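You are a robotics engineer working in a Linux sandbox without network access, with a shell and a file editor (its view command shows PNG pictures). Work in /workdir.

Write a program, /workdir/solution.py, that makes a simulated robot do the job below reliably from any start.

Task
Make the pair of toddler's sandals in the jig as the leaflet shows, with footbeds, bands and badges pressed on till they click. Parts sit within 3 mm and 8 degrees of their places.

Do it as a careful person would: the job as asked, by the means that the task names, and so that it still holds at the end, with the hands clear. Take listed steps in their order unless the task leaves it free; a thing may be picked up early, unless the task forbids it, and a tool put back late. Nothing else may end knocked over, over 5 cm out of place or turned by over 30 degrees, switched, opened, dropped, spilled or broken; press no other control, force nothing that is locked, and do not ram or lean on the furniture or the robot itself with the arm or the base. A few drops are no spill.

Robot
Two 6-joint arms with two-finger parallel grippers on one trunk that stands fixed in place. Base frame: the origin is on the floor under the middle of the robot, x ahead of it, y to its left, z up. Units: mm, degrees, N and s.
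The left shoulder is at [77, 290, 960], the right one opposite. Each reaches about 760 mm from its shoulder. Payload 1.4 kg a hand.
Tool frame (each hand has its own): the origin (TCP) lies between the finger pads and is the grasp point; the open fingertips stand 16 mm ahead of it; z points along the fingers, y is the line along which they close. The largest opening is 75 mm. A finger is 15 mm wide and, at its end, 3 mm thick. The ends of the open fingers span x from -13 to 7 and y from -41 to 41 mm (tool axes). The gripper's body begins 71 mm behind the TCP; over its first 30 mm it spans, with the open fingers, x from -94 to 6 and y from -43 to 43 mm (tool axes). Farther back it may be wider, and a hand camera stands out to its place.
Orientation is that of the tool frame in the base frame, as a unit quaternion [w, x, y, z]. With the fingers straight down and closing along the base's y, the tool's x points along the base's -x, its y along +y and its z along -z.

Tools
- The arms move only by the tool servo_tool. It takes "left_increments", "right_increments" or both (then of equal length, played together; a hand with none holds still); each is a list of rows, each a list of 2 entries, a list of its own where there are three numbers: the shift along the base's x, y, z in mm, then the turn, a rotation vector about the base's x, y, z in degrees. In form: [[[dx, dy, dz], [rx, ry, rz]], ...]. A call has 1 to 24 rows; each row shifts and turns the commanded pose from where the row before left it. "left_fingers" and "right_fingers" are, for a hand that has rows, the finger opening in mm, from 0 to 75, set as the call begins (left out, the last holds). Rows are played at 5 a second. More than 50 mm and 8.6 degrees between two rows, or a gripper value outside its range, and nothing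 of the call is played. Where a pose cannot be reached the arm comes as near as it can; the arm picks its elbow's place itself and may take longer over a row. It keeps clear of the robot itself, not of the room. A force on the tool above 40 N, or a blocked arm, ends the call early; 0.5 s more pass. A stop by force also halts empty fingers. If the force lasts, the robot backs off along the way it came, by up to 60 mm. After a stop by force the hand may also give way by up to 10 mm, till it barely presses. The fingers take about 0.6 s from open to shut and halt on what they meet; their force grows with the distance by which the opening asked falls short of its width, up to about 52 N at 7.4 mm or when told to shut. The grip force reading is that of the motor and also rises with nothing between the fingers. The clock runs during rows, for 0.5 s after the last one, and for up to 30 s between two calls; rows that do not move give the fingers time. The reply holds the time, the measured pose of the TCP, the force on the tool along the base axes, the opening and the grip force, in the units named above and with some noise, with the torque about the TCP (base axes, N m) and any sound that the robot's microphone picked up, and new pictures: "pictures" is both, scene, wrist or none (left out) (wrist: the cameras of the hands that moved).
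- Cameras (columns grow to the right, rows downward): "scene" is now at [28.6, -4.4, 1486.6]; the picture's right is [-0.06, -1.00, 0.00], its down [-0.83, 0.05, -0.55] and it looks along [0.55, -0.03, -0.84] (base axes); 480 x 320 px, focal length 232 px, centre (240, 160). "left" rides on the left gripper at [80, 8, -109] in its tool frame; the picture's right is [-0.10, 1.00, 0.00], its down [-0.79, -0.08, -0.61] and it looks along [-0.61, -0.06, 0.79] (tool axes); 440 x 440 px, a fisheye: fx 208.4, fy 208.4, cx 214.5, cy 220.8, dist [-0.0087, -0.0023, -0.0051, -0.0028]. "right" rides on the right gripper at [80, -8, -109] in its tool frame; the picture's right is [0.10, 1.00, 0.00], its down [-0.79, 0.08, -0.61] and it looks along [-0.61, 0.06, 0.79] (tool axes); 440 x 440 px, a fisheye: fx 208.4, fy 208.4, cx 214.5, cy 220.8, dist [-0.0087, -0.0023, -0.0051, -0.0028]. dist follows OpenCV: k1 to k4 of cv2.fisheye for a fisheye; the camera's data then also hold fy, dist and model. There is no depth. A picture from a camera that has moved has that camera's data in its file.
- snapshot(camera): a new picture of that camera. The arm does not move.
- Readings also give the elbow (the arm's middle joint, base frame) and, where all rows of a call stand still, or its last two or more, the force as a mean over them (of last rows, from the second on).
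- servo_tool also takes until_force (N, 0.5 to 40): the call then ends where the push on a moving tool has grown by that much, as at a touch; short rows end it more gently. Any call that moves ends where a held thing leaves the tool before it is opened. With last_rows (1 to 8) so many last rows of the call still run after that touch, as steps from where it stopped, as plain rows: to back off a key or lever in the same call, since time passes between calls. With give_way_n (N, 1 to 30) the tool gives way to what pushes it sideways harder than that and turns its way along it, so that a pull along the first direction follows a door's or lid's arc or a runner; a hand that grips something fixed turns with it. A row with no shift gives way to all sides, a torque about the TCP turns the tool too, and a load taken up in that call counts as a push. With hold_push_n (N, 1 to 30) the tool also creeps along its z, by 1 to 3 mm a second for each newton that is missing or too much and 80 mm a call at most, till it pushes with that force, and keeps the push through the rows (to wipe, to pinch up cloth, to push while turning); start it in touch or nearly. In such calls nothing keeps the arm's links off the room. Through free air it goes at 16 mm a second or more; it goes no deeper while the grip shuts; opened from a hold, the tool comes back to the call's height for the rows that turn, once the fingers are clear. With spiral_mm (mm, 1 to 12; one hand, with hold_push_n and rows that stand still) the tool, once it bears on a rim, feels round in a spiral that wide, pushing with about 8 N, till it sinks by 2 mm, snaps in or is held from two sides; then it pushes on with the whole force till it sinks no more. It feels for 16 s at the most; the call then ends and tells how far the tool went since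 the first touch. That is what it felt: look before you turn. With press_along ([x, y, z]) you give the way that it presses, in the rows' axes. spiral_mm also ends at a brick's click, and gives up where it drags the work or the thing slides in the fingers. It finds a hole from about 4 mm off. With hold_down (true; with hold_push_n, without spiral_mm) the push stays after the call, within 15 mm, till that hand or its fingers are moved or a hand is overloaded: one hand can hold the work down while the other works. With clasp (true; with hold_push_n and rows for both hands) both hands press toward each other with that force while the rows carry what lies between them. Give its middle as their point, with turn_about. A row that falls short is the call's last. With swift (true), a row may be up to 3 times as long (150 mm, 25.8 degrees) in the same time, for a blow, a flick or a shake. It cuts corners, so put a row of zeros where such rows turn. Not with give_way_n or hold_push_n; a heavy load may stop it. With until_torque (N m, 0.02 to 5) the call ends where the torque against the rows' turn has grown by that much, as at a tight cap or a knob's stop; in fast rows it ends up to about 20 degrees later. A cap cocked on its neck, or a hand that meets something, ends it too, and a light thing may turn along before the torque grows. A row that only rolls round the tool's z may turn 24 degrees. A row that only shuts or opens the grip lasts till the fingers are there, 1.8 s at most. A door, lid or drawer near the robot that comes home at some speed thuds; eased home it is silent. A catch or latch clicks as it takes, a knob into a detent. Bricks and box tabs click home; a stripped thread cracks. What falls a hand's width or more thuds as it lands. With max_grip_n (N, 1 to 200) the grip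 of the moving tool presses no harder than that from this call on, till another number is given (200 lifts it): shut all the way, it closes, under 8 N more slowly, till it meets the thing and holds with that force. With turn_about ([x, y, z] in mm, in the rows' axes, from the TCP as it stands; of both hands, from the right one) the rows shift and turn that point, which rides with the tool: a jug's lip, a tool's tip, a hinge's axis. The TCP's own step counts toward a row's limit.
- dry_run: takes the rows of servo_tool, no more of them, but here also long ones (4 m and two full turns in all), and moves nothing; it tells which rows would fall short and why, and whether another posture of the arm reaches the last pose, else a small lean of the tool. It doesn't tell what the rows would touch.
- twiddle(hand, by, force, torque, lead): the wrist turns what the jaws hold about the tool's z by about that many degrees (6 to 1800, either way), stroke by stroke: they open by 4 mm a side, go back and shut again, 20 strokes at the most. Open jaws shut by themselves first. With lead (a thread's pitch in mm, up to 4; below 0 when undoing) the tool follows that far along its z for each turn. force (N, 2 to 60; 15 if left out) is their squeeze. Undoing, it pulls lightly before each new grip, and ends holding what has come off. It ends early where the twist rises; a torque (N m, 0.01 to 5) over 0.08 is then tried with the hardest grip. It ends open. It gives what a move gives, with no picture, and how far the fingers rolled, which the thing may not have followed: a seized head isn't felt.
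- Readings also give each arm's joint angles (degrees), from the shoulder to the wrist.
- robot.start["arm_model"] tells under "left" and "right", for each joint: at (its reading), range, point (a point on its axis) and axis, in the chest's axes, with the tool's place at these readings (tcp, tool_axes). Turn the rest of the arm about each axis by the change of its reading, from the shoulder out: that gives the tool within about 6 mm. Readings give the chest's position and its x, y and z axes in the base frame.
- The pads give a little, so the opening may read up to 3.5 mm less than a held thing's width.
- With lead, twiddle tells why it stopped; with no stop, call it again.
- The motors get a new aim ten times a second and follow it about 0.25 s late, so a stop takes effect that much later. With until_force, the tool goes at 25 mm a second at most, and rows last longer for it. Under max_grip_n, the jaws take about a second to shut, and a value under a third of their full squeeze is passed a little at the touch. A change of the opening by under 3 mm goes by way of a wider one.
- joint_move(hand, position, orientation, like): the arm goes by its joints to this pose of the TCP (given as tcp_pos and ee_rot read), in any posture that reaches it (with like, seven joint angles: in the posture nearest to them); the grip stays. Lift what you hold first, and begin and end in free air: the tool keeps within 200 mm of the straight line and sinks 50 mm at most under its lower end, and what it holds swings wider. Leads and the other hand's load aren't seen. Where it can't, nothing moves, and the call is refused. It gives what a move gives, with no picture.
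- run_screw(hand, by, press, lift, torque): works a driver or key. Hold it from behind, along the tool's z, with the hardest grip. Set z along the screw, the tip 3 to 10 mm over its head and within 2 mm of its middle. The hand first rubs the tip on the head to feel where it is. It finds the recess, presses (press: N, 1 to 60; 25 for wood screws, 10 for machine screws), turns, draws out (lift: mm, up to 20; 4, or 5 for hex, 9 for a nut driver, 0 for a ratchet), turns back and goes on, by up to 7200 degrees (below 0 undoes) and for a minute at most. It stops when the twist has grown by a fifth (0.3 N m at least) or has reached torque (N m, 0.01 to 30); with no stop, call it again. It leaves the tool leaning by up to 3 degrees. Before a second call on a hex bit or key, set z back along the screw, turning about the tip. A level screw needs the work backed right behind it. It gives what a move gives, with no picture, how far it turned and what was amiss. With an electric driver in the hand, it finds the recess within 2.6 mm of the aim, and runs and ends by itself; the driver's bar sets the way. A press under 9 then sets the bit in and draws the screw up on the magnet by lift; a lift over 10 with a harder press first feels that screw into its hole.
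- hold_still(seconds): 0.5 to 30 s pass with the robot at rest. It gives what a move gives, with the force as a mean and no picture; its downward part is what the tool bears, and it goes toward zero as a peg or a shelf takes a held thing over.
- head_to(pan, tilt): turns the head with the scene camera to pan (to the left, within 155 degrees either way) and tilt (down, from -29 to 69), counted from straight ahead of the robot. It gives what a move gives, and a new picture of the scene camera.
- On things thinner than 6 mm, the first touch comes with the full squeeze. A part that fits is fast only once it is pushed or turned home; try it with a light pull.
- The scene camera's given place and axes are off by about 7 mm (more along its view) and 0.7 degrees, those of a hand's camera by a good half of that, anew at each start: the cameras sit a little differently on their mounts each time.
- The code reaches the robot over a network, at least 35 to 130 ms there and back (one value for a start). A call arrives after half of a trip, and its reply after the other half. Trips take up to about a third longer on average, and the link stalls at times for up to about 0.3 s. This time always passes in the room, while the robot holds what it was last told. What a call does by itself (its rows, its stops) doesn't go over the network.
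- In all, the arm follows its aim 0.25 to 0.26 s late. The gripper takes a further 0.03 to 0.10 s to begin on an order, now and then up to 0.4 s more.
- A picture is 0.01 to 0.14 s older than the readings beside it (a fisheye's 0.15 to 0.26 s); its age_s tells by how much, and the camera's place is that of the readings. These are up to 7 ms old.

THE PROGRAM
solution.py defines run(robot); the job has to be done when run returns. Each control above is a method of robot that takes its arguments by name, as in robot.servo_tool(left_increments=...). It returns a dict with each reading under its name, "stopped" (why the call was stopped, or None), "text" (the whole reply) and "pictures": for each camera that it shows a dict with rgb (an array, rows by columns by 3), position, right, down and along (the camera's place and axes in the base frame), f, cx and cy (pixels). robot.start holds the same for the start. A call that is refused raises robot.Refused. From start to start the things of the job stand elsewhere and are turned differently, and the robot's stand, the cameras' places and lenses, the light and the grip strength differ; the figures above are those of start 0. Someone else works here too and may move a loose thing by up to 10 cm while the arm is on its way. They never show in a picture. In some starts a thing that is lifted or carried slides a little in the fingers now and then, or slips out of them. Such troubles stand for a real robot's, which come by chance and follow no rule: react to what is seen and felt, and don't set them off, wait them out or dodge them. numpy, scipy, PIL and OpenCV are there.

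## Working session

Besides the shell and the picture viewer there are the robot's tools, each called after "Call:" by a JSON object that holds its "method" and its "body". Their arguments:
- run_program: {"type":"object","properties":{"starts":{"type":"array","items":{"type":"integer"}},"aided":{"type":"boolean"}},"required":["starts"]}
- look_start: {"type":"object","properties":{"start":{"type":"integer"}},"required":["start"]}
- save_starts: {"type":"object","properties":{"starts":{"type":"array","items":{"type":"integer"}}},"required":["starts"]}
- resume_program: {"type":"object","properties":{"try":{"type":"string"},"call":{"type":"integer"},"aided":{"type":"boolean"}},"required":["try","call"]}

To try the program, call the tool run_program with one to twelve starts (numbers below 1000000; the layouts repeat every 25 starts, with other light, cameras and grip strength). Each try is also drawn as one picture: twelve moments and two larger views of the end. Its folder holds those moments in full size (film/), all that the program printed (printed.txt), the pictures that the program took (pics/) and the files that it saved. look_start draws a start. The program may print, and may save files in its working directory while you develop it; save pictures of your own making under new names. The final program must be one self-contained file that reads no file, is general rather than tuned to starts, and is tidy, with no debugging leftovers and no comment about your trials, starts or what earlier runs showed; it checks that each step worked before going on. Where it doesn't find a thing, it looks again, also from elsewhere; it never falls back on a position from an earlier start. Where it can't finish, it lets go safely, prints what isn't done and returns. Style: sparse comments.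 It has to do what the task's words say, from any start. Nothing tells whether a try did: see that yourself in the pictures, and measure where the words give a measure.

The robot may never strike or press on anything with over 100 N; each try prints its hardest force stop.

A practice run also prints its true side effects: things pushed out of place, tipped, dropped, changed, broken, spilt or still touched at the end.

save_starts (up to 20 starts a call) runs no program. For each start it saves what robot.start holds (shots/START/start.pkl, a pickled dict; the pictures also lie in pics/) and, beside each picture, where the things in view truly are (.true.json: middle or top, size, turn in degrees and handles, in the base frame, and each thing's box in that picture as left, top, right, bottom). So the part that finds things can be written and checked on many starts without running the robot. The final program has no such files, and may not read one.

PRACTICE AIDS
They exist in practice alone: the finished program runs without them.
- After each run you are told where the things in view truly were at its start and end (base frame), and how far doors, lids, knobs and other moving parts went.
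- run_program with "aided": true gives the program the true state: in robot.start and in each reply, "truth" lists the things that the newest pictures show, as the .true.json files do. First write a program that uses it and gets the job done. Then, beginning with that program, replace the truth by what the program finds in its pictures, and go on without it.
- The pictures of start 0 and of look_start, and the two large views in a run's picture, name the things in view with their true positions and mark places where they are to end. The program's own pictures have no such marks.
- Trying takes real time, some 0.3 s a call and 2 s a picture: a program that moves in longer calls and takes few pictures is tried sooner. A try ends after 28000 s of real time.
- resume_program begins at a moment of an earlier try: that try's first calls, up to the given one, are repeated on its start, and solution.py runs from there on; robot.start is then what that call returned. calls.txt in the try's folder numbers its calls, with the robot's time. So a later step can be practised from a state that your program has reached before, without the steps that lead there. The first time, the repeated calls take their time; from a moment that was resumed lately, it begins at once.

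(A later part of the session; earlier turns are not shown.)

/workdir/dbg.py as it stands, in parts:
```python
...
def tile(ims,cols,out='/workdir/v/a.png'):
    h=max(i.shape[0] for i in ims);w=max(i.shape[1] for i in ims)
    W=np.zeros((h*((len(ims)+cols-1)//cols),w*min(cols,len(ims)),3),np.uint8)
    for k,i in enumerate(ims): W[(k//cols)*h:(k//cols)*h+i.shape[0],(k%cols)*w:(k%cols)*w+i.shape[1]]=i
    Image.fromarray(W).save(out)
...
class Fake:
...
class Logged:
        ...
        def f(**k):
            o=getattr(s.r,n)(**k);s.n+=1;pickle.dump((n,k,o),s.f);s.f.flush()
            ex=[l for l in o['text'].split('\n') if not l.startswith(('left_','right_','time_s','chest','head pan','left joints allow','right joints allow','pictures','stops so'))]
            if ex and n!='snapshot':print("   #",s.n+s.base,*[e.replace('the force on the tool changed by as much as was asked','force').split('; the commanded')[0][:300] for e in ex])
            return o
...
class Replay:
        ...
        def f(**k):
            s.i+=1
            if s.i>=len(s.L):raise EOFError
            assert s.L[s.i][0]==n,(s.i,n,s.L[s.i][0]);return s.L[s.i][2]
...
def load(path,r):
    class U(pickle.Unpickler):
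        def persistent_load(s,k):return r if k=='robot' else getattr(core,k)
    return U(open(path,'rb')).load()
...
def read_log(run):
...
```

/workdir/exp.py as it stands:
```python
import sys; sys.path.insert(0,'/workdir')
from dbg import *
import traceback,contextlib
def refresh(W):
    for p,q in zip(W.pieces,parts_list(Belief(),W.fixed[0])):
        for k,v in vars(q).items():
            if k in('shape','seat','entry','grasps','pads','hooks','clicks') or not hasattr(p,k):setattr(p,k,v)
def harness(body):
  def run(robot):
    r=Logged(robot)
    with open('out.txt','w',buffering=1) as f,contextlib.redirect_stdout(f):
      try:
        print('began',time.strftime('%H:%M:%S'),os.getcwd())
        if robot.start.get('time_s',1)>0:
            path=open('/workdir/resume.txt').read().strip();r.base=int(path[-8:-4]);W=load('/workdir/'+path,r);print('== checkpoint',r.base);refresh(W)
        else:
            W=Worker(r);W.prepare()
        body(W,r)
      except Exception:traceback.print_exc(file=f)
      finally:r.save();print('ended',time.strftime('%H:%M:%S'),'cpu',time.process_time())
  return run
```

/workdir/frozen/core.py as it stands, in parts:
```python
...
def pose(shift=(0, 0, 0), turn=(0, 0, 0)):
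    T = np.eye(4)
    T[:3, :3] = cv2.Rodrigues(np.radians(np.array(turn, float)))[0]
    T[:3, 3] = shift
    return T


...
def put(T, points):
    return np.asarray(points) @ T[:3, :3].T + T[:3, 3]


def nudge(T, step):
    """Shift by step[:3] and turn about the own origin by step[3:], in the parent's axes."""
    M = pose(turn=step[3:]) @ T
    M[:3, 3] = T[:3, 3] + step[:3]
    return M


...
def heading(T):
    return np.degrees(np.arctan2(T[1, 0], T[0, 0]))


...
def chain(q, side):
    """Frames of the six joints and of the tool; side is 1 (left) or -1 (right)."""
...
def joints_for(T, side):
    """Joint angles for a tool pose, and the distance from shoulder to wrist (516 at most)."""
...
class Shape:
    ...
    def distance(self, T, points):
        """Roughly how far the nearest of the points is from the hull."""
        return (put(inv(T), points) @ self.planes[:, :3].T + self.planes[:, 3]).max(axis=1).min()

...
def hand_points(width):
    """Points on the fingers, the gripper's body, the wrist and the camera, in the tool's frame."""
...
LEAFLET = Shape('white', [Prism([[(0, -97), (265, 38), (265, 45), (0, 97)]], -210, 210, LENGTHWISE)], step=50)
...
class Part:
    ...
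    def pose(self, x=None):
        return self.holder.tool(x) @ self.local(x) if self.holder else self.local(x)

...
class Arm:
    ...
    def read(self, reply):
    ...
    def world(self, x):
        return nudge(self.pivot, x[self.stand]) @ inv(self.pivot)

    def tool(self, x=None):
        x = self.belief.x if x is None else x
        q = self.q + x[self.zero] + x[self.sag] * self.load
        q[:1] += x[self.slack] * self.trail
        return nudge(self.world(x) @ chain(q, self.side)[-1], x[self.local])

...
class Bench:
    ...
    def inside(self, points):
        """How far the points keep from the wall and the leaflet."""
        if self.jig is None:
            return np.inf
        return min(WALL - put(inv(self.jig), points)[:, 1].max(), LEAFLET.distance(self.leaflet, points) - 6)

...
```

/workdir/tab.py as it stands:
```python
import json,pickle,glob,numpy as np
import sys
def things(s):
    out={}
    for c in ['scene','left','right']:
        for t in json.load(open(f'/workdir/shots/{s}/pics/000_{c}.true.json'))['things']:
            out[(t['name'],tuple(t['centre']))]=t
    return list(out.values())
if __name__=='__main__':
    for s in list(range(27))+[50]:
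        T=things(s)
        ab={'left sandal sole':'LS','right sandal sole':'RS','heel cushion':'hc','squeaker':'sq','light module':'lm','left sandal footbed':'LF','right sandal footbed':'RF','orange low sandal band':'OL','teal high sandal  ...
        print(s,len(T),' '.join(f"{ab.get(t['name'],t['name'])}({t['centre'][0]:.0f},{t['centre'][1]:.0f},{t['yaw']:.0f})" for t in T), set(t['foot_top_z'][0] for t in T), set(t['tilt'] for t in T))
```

View /workdir/runs/024_start134/film.png

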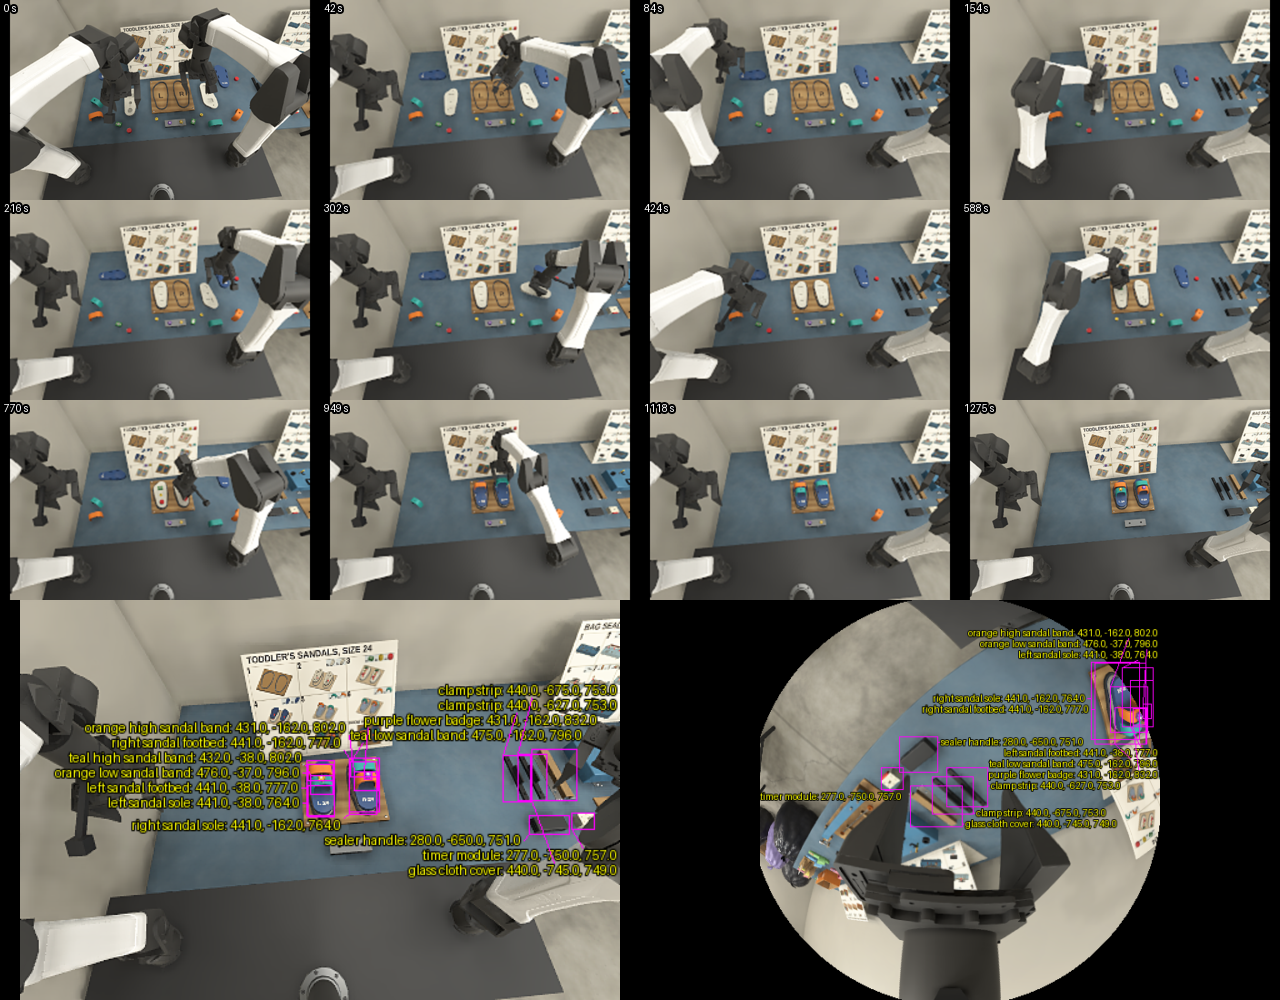

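```bash
cd /workdir; export OMP_NUM_THREADS=1; python3 - <<'E'
from dbg import *
from exp import *
from tab import things
L,b=read_log('024_134')
for i in(523,525):print(i,[(t['name'],t['centre'],t['size'],t['yaw'],t['tilt']) for t in L[i][2]['truth'] if 'low' in t['name'] or 'leaf' in t['name']])
W=load(read_log.dir+'/ck_0513.pkl',Fake(None));a=W.arms[1]
print(W.jig[:3,3],heading(W.jig),W.leaflet[:3,3],heading(W.leaflet));print([t for t in things(9) if 'leaf' in t['name']])
print(W.belief.x[a.zero],W.belief.x[a.stand],W.belief.x[a.sag])
for i in(522,524,527,532):
    a.read(L[i][2]);T=a.tool();x=W.belief.x;F=[a.world(x)@f for f in chain(a.q+x[a.zero]+x[a.sag]*a.load,-1)]
    print(i,T[:3,3],T[:3,2],'J4',F[3][:3,3],'J5',F[4][:3,3],[round(LEAFLET.distance(W.leaflet,[f[:3,3]])) for f in F[3:5]],W.inside(put(T,hand_points(68))))
im=np.array(Image.open(read_log.dir+'/film/09_949s.png'))[...,:3];i0=np.array(Image.open(read_log.dir+'/film/00_0s.png'))[...,:3];print(im.shape)
h,w=im.shape[:2];tile([cv2.resize(i[:h*6//10,w//4:w*3//4],None,fx=1600/w,fy=1600/w,interpolation=cv2.INTER_CUBIC) for i in(im,i0)],2)
E
```

```text
523 [('orange low sandal band', [476.0, -37.0, 796.0], [69.0, 28.0, 45.0], 91.0, 0), ('yellow star badge', [265.0, -131.0, 759.0], [20.0, 21.0, 16.0], -90.0, 0), ('teal low sandal band', [484.0, -164.0, 824.0], [69.0, 28.0, 45.0], 90.0, 5), ('purple flower badge', [265.0, -70.0, 759.0], [22.0, 20.0, 16.0], -90.0, 0), ('leaflet', [678.0, -66.0, 873.0], [420.0, 193.0, 265.0], -87.0, 0)]
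525 [('orange low sandal band', [476.0, -37.0, 796.0], [69.0, 28.0, 45.0], 91.0, 0), ('teal low sandal band', [501.0, -154.0, 808.0], [69.0, 28.0, 45.0], 90.0, 8), ('purple flower badge', [265.0, -70.0, 759.0], [22.0, 20.0, 16.0], -90.0, 0), ('leaflet', [678.0, -66.0, 873.0], [420.0, 193.0, 265.0], -87.0, 0)]
[ 437.69 -105.71  739.4 ] 0.0 [670.69 -69.71 739.4 ] 3.5999999999999996
[]
[-0.52 -0.63  0.77  6.5  -0.66  2.55] [24.77 -5.08 -3.43  0.13  0.01  0.72] [0.   0.02 0.06 0.22 0.23 0.  ]
522 [ 483.59 -168.07  833.73] [-0.18  0.02 -0.98] J4 [ 567.68 -165.51 1062.62] J5 [ 555.94 -168.9   989.63] [157, 135] 49.571858822079534
524 [ 503.71 -157.77  817.71] [-0.12  0.02 -0.99] J4 [ 574.15 -157.72 1051.23] J5 [ 566.61 -159.92  977.65] [146, 119] 29.152308712094694
527 [ 504.55 -157.69  812.87] [-0.13  0.03 -0.99] J4 [ 577.57 -159.5  1045.77] J5 [ 569.54 -161.81  972.25] [140, 114] 26.51735638670634
532 [ 485.67 -162.04  815.45] [-0.19  0.02 -0.98] J4 [ 573.18 -159.7  1043.15] J5 [ 560.57 -163.45  970.33] [143, 122] 38.405013825019424
(400, 640, 3)
```

View /workdir/v/a.png

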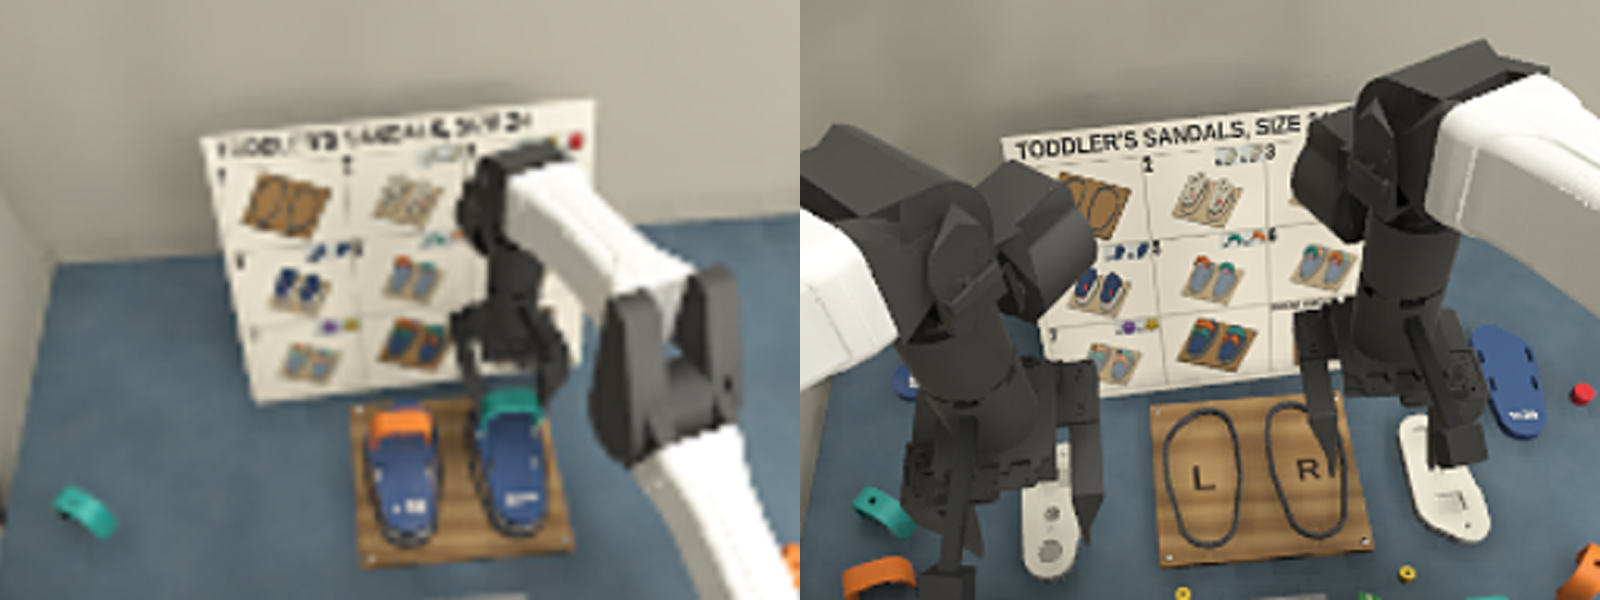

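```bash
cd /workdir; export OMP_NUM_THREADS=1; python3 - <<'E'
from dbg import *
def rd(o,a):
    w,x,y,z=o[a+'_ee_rot'];return pose(o[a+'_tcp_pos'],np.degrees(Rotation.from_quat([x,y,z,w]).as_rotvec()))
for run in open('r24.txt').read().split():
  L,b=read_log(run);out=[]
  for a,s in(('left',1),('right',-1)):
    prev=L[0][2]
    for i,(n,k,o) in enumerate(L):
        if n!='servo_tool':continue
        if a+'_increments' in k and len(k[a+'_increments'])>6 and not o['stopped'] and 'until_force' not in k and 'hold_push_n' not in k:
            C=rd(prev,a)
            for r in k[a+'_increments']:C=nudge(C,np.r_[r[0],r[1]])
            q=joints_for(C,s)[0];m=joints_for(rd(o,a),s)[0]
            if abs(q[3]-m[3])>2.2 and not np.any(k[a+'_increments'][-1]):out.append(f'{a[0]}{i}:{q[3]:.0f}/{m[3]:.0f}(q2 {m[1]:.0f})')
            elif run=='024_134' and s<0 and q[3]>74:out.append(f'ok{i}:{q[3]:.0f}/{m[3]:.0f}(q2 {m[1]:.0f})')
        prev=o
  print(run,*out[:24])
E
```

```text
024_125
024_126
024_130 l491:-13/-10(q2 22)
024_132 l29:68/71(q2 61)
024_134 ok2:77/77(q2 2) ok10:77/77(q2 51) ok14:76/77(q2 52) r162:23/30(q2 27) r522:77/74(q2 61) r533:42/74(q2 63)
024_135
024_136
024_139
024_141
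024_144
024_146
024_149 l23:53/51(q2 57) l27:55/52(q2 54)
```

```bash
cd /workdir; wc -l src/*.py; cat ed.py; cat build.py
```

```text
  154 src/a_geom.py
  205 src/b_models.py
  306 src/c_vision.py
  236 src/d_arm.py
   78 src/e_parts.py
  298 src/f_bench.py
  129 src/g_plan.py
  327 src/h_work.py
 1733 total
def sub(p,*pairs):
    p='/workdir/src/'+p;s=open(p).read()
    for a,b in zip(pairs[::2],pairs[1::2]):
        assert a in s,(p,a);s=s.replace(a,b)
    open(p,'w').write(s)
def between(p,a,b,new):
    p='/workdir/src/'+p;s=open(p).read();i=s.index(a);j=s.index(b,i) if b else len(s)
    open(p,'w').write(s[:i]+new+s[j:])
import glob
open('/workdir/core.py','w').write(''.join(open(f).read() for f in sorted(glob.glob('/workdir/src/*.py'))))
```

```bash
cd /workdir; cat src/a_geom.py src/b_models.py
```

```text
"""Assemble a pair of toddler's sandals in the jig.

The world frame is fixed to the jig. One Kalman filter holds the errors of both
arms and the poses of all parts; it is fed with model edges found in the hand
cameras' pictures. Lengths are in mm, angles in degrees, poses are 4x4 matrices.
"""
import collections
import copy
import functools
import itertools

import cv2
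import numpy as np
from scipy import ndimage
from scipy.spatial import ConvexHull
from scipy.spatial.transform import Rotation

TABLE = 740.0
EYE = np.eye(4)
UP = np.array([0.0, 0.0, 1.0])


class Trouble(Exception):
    """A step did not work; the caller may try again."""


# ---------------------------------------------------------------- geometry

def pose(shift=(0, 0, 0), turn=(0, 0, 0)):
    T = np.eye(4)
    T[:3, :3] = cv2.Rodrigues(np.radians(np.array(turn, float)))[0]
    T[:3, 3] = shift
    return T


def at(x, y, z, yaw=0.0):
    return pose((x, y, z), (0, 0, yaw))


def from_axes(x, y, z, origin=(0, 0, 0)):
    u, _, v = np.linalg.svd(np.array([x, y, z], float).T)
    T = pose(origin)
    T[:3, :3] = u @ v
    return T


def inv(T):
    M = np.eye(4)
    M[:3, :3] = T[:3, :3].T
    M[:3, 3] = -T[:3, 3] @ T[:3, :3]
    return M


def put(T, points):
    return np.asarray(points) @ T[:3, :3].T + T[:3, 3]


def nudge(T, step):
    """Shift by step[:3] and turn about the own origin by step[3:], in the parent's axes."""
    M = pose(turn=step[3:]) @ T
    M[:3, 3] = T[:3, 3] + step[:3]
    return M


def lifted(T, height):
    return at(0, 0, height) @ T


def gap(A, B):
    """The nudge that takes A to B."""
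    turn = Rotation.from_matrix(B[:3, :3] @ A[:3, :3].T).as_rotvec()
    return np.r_[B[:3, 3] - A[:3, 3], np.degrees(turn)]


def size(v):
    return np.sqrt(np.sum(np.square(v), axis=-1))


def unit(v):
    return v / (size(v)[..., None] + 1e-12)


def dot(a, b):
    return np.sum(a * b, axis=-1)


def ramp(x, low, high):
    return np.clip((x - low) / (high - low), 0, 1)


def wrap(angle, period=360):
    return (angle + period / 2) % period - period / 2


def heading(T):
    return np.degrees(np.arctan2(T[1, 0], T[0, 0]))


def dragged(T, handle, centre, gyration, step):
    """Where a thing at T ends when a point of it is pulled a short way: it trails like a cart."""
    point, lever = put(T, handle), put(T, handle) - put(T, centre)
    turn = np.degrees(np.cross(lever, step)[2] / (dot(lever[:2], lever[:2]) + gyration ** 2))
    return at(*(point + step), turn) @ pose(-point) @ T


def hand_pose(point, yaw, lean, roll=0.0):
    """Fingers down, camera behind; lean tips the fingers forward about their closing axis."""
    return at(*point, yaw) @ pose(turn=(0, -lean, 0)) @ pose(turn=(roll, 0, 0)) @ pose(turn=(0, 180, 0))


# ---------------------------------------------------------------- kinematics

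JOINT_RANGE = np.array([[-148, 173], [-88, 118], [2, 175], [-88, 88], [2, 178], [-118, 118]])
LINK_MASS = np.array([1.4, 1.0, 0.45, 0.4, 0.8])
FLIP = pose(turn=(0, 180, 0))


def chain(q, side):
    """Frames of the six joints and of the tool; side is 1 (left) or -1 (right)."""
    links = (((60, 300 * side, 960), (0, 0, -side * q[0])), ((20, 0, 0), (0, q[1], 0)),
             ((0, 0, 264), (0, q[2] - 90, 0)), ((245, 0, 60), (0, q[3] - 90, 0)),
             ((0, 0, -74), (side * (q[4] - 90), 0, 0)), ((0, 0, 0), (0, 0, side * q[5])),
             ((-44, 0, -166.3), (0, 180, 0)))
    return list(itertools.accumulate((pose(*link) for link in links), np.matmul))


def joints_for(T, side):
    """Joint angles for a tool pose, and the distance from shoulder to wrist (516 at most)."""
    w = put(T, (-44, 0, -166.3)) - (60, 300 * side, 960)
    azimuth = np.arctan2(w[1], w[0])
    M = at(0, 0, 0, -np.degrees(azimuth)) @ T @ FLIP
    tilt, pitch = np.arcsin(np.clip(-M[1, 2], -1, 1)), np.arctan2(M[0, 2], M[2, 2])
    out, up = np.hypot(w[0], w[1]) - 20 + 74 * np.sin(pitch), w[2] + 74 * np.cos(pitch)
    span, fore = np.hypot(out, up), np.hypot(245, 60)
    bend = np.arccos(np.clip((span ** 2 - 264 ** 2 - fore ** 2) / (2 * 264 * fore), -1, 1))
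    q2 = np.arctan2(out, up) - np.arctan2(fore * np.sin(bend), 264 + fore * np.cos(bend))
    q3 = bend + np.arctan2(60, 245)
    q = [-side * azimuth, q2, q3, pitch - q2 - q3 + np.pi, side * tilt + np.pi / 2,
         side * np.arctan2(M[1, 0], M[1, 1])]
    return np.degrees(q), span


def joint_axes(frames, side):
    return np.array([sign * T[:3, k] for T, k, sign in zip(frames, (2, 1, 1, 1, 0, 2), (-side, 1, 1, 1, side, side))])


def weight_torques(q, side):
    frames = chain(q, side)
    p, axes = np.array([T[:3, 3] for T in frames]), joint_axes(frames, side)
    centres = np.vstack([(p[1:4] + p[2:5]) / 2, p[4], put(frames[6], (-40, 0, -100))])
    return np.array([0.0] + [-0.00981 * LINK_MASS[j - 1:] @ np.cross(axes[j], centres[j - 1:] - p[j])[:, 2]
                             for j in range(1, 6)])


# ---------------------------------------------------------------- shapes

CONTOUR, CREASE, MARK = range(3)


def circle(x, y, radius, count=28):
    a = np.arange(count) * 2 * np.pi / count
    return np.c_[x + radius * np.cos(a), y + radius * np.sin(a)]


def box(x, y, length, width):
    return np.array([[-1, -1], [1, -1], [1, 1], [-1, 1]]) * (length / 2, width / 2) + (x, y)


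def mirrored(outline, side):
    return outline if side > 0 else (outline * (1, -1))[::-1]


def outward(outline):
    along = unit(np.roll(outline, -1, axis=0) - outline)
    return np.c_[along[:, 1], -along[:, 0]]


def widened(outline, by):
    after = outward(outline)
    before = np.roll(after, 1, axis=0)
    return outline + by * (before + after) / (1 + dot(before, after))[:, None]


def spread(a, b, step):
    count = max(1, round(size(b - a) / step))
    return a + (b - a) * (np.arange(count)[:, None] + 0.5) / count


def edge_samples(a, b, face, other_face, role, step):
    """Rows of point, direction, the normals of the two faces that meet there, role and length."""
    points = spread(a, b, step)
    rest = np.r_[unit(b - a), face, other_face, role, size(b - a) / len(points)]
    return np.c_[points, np.tile(rest, (len(points), 1))]


def ring_samples(outline, z, face, role, step):
    corners = np.c_[outline, np.full(len(outline), z)]
    return [edge_samples(a, b, face, np.r_[n, 0], role, step)
            for a, b, n in zip(corners, np.roll(corners, -1, axis=0), outward(outline))]


class Prism:
    """Counter-clockwise outlines (holes clockwise) drawn out from low to high along a frame's z."""
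    GRID = 4

    def __init__(self, outlines, low, high, frame=EYE):
        self.outlines, self.frame = [np.array(o, float) for o in outlines], frame
        flat = np.vstack(self.outlines)
        self.low, self.high = np.r_[flat.min(axis=0), low], np.r_[flat.max(axis=0), high]
        self.corners = put(frame, [(*p, z) for p in flat for z in (low, high)])
        self.grid = np.zeros(np.int32((self.high - self.low)[1::-1] * self.GRID + 2), np.uint8)
        cv2.fillPoly(self.grid, [np.int32((o - self.low[:2]) * self.GRID * 16) for o in self.outlines], 1, shift=4)

    def samples(self, step, top_only=False):
        rows = []
        for outline in self.outlines:
            rows += ring_samples(outline, self.high[2], UP, CREASE if top_only else CONTOUR, step)
            if not top_only:
                rows += ring_samples(outline, self.low[2], -UP, CONTOUR, step)
                normals = np.c_[outward(outline), np.zeros(len(outline))]
                rows += [edge_samples(np.r_[p, self.low[2]], np.r_[p, self.high[2]], a, b, CONTOUR, step)
                         for p, a, b in zip(outline, np.roll(normals, 1, axis=0), normals)]
        rows = np.vstack(rows)
        rows[:, :12] = (rows[:, :12].reshape(-1, 4, 3) @ self.frame[:3, :3].T).reshape(-1, 12)
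        rows[:, :3] += self.frame[:3, 3]
        return rows

    def blocks(self, T, eye, rays, limit):
        """Which of the stretches eye + rays * (0..limit) pass through the prism of a thing at T."""
        M = inv(T @ self.frame)
        start, rays = put(M, eye), rays @ M[:3, :3].T + 1e-9
        a, b = (self.low - start) / rays, (self.high - start) / rays
        enter = np.maximum(np.minimum(a, b).max(axis=1), 0)
        leave = np.minimum(np.maximum(a, b).min(axis=1), limit)
        hit = enter < leave
        t = np.linspace(enter[hit], leave[hit], 20)[..., None]
        cell = np.int32((start[:2] + t * rays[hit, :2] - self.low[:2]) * self.GRID + 0.5)
        hit[hit] = self.grid[cell[..., 1], cell[..., 0]].any(axis=0)
        return hit


class Shape:
    """A solid made of prisms. Its origin is at its bottom, and its x points to the toes once assembled."""

    def __init__(self, colour, prisms, period=360, step=1.5, marks=(), top_only=False, floor=0.0):
        self.colour, self.prisms, self.period, self.floor = colour, prisms, period, floor
        self.corners = np.vstack([p.corners for p in prisms])
        low, high = self.corners.min(axis=0), self.corners.max(axis=0)
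        self.middle, self.height = (low + high) / 2, high[2]
        self.radius = size(self.corners - self.middle).max()
        self.small = self.radius < 30
        self.planes = np.unique(ConvexHull(self.corners).equations.round(3), axis=0)
        rows = [p.samples(step, top_only) for p in prisms]
        for mark in marks:
            rows += ring_samples(mark[::-1], self.height, UP, MARK, 1.5)
        self.samples = np.vstack(rows)

    def blocks(self, T, eye, rays, limit=np.inf):
        return np.any([p.blocks(T, eye, rays, limit) for p in self.prisms], axis=0)

    def distance(self, T, points):
        """Roughly how far the nearest of the points is from the hull."""
        return (put(inv(T), points) @ self.planes[:, :3].T + self.planes[:, 3]).max(axis=1).min()

    def twins(self):
        """The turns that leave the shape as it is."""
        return [at(0, 0, 0, yaw) for yaw in range(0, 360, self.period or 15)]


PLATE_HEIGHT, RIM_HEIGHT, SOLE_HEIGHT, BED_HEIGHT, POCKET, TAB = 12.0, 5.7, 18.0, 14.0, 7.0, 11.0
SEAT_X, SEAT_Y = 7.3, 62.1
MODULE_X, SQUEAKER_X, CUSHION_X, LOW_X, HIGH_X = 29.8, -16.1, -62.0, 27.9, -16.1
FOOT = cv2.convexHull(np.float32(np.vstack(
    [circle(-65, 0, 28.05, 48), circle(27.9, 0.2, 38.8, 60), circle(54.6, -10.85, 25.15, 44)])))[:, 0].astype(float)
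RIM = np.array([(-93.9, 0), (-91.3, -11.8), (-84.5, -21.3), (-74.8, -27.2), (-9, -39.95), (40.6, -39.85),
                (63.9, -35.1), (73.3, -29.2), (78.8, -21), (80.8, -11.5), (79.2, -1.3), (66.4, 18.2), (57.4, 27.6),
                (46.4, 35.4), (40.2, 37.9), (28.4, 40.1), (-8.6, 40.1), (-74.8, 27.1), (-84.5, 21.2), (-91.3, 11.7)])
POCKETS = [box(MODULE_X, 0, 23.5, 31.4), circle(SQUEAKER_X, 0, 8.65), circle(CUSHION_X, 0, 13.7)]
SLOTS = [box(x, side * y, 21, 4.8) for x, y in ((LOW_X, 30.95), (HIGH_X, 26.5)) for side in (1, -1)]
ACROSS = from_axes((0, 1, 0), (0, 0, 1), (1, 0, 0))
LENGTHWISE = from_axes((0, 0, 1), (1, 0, 0), (0, 1, 0))


def rounded(outline, height, bevel):
    return [Prism([outline], bevel, height - bevel), Prism([widened(outline, -bevel)], 0, height)]


def foot_shape(colour, height, marks, side):
    return Shape(colour, [Prism([mirrored(FOOT, side)], 0, height)], step=3, marks=marks, top_only=True)


def band_shape(colour, span, height, rise, marks=()):
    def arch(half, top):
        a = np.linspace(0, 1, 12) ** 1.6 * np.pi / 2
        a = np.r_[a / 2, np.pi / 2 - a[-2::-1] / 2][::2]
        quarter = np.c_[half * np.abs(np.cos(a)) ** 0.615, height - rise + (rise - height + top) * np.sin(a) ** 0.615]
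        return np.vstack([(half, TAB), quarter, (quarter * (-1, 1))[-2::-1], (-half, TAB)])
    profile = np.vstack([arch(span / 2, height), arch(span / 2 - 6, height - 5.3)[::-1]])
    tabs = [Prism([box(0, side * (span / 2 - 3.5), 20, 4)], 0, TAB) for side in (1, -1)]
    return Shape(colour, [Prism([profile], -14, 14, ACROSS)] + tabs, period=180, marks=marks)


def badge_shape(colour, lobes, notch):
    a = np.arange(6 * lobes) * np.pi / 3 / lobes
    reach = notch + (11 - notch) * np.abs(np.cos(a * lobes / 2)) ** (lobes < 6 and 1.5 or 0.8)
    outline = np.c_[np.sin(a), -np.cos(a)] * reach[:, None]
    layers = [Prism([outline * scale], low, high) for scale, low, high in ((0.85, 6, 8.5), (1, 8.5, 12.5), (0.8, 12.5, 15))]
    return Shape(colour, layers + [Prism([circle(0, 0, 3.5, 12)], 0, 6)], step=1, floor=11)


def rim_shape(side):
    return Shape('rim', [Prism([mirrored(widened(RIM, 6.25), side), mirrored(RIM, side)[::-1]], 0, RIM_HEIGHT)], step=3)


def gripper_shape(width):
    back = np.array([(0, 17), (2.5, 16), (7, -2), (9.5, -20), (19, -38), (27, -48), (27, -60), (0, -60)])[::-1]
    blade = [(17, -6.5), (0, -20.5), (-27, -45), (-60, -80), (-60, 7), (17, 7)][::-1]
    prisms = [Prism([box(-40, 0, 108, 130)], -200, -48)]
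    for side in (1, -1):
        prisms.append(Prism([mirrored((back + (width / 2, 0))[:, ::-1], side)[::-1, ::-1]], 2, 7.5, ACROSS))
        prisms.append(Prism([blade], side * (width / 2 + 1.5) - 1, side * (width / 2 + 1.5) + 1, LENGTHWISE))
    return prisms


def lattice(*spans):
    return np.array(list(itertools.product(*(np.linspace(*span) for span in spans))))


@functools.cache
def hand_points(width):
    """Points on the fingers, the gripper's body, the wrist and the camera, in the tool's frame."""
    rows = ((16.5, -9, 3), (8, -14, 5), (-2, -23, 7), (-14, -34, 9), (-26, -46, 13), (-38, -60, 19), (-50, -85, 27))
    finger = np.array([(x, width / 2 + y, z) for z, far, thick in rows for x, y in
                       [(x, 0) for x in np.linspace(far, 7, 5)] + [(7, thick), (0, thick), (far, 3)]])
    return np.vstack([finger, finger * (1, -1, 1), lattice((-94, 6, 6), (-45, 45, 5), (-100, -65, 2)),
                      lattice((-80, -8, 3), (-38, 38, 3), (-200, -130, 3)), lattice((66, 96, 3), (-24, 24, 4), (-124, -96, 3)),
                      lattice((20, 50, 3), (-8, 8, 2), (-125, -110, 2))])


PLATE = Shape('wood', [Prism([box(0, 0, 216.7, 239.9)], 0.6, PLATE_HEIGHT - 0.6)], period=180, step=4)
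NEXT_JOB = Shape('grey', [Prism([[(-190, -512), (-190, -900), (330, -900), (330, -680), (88, -524)]], 0, 30)], step=50)
HOLDER = Shape('grey', [Prism([box(0, 0, 31, 102)], 0, 16.5)])
LEAFLET = Shape('white', [Prism([[(0, -97), (265, 38), (265, 45), (0, 97)]], -210, 210, LENGTHWISE)], step=50)
MODULE = Shape('green', [Prism([box(0, 0, 21.6, 29.6)], 0.3, 15.7)], period=180, step=1)
SQUEAKER = Shape('yellow', rounded(circle(0, 0, 7.75), 16, 1.2), period=0, step=1)
CUSHION = Shape('red', rounded(circle(0, 0, 12.7, 36), 16, 1.6), period=0, step=1)

PINCH = np.array([-2.5, 0, 11.5])
TIP = 16.5
TIP_CORNERS = np.array([(-6, 0, 16.5), (4.5, 0, 16.5), (6.8, 0, 15.4)])
# The outline of a finger as its camera sees it, from the pad's far edge round the tip to its back.
FINGER = np.array([(-43.9, 1.98, -27), (-19.7, 0.37, 0), (-5.85, 0.41, 16.43), (4.38, 0.4, 16.27),
                   (6.55, 2.33, 15.31), (4.4, 6.74, -2), (7.34, 9.17, -20), (5.78, 18.71, -38)])
MOUNT = {1: from_axes((-0.0974, 0.9952, 0.0002), (-0.7871, -0.0769, -0.6121), (-0.6091, -0.0598, 0.7908),
                      (80.11, 7.82, -108.79)),
         -1: from_axes((0.097, 0.9953, 0.0001), (-0.7871, 0.0768, -0.612), (-0.6092, 0.0593, 0.7908),
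                       (80.07, -7.85, -110.04))}
```

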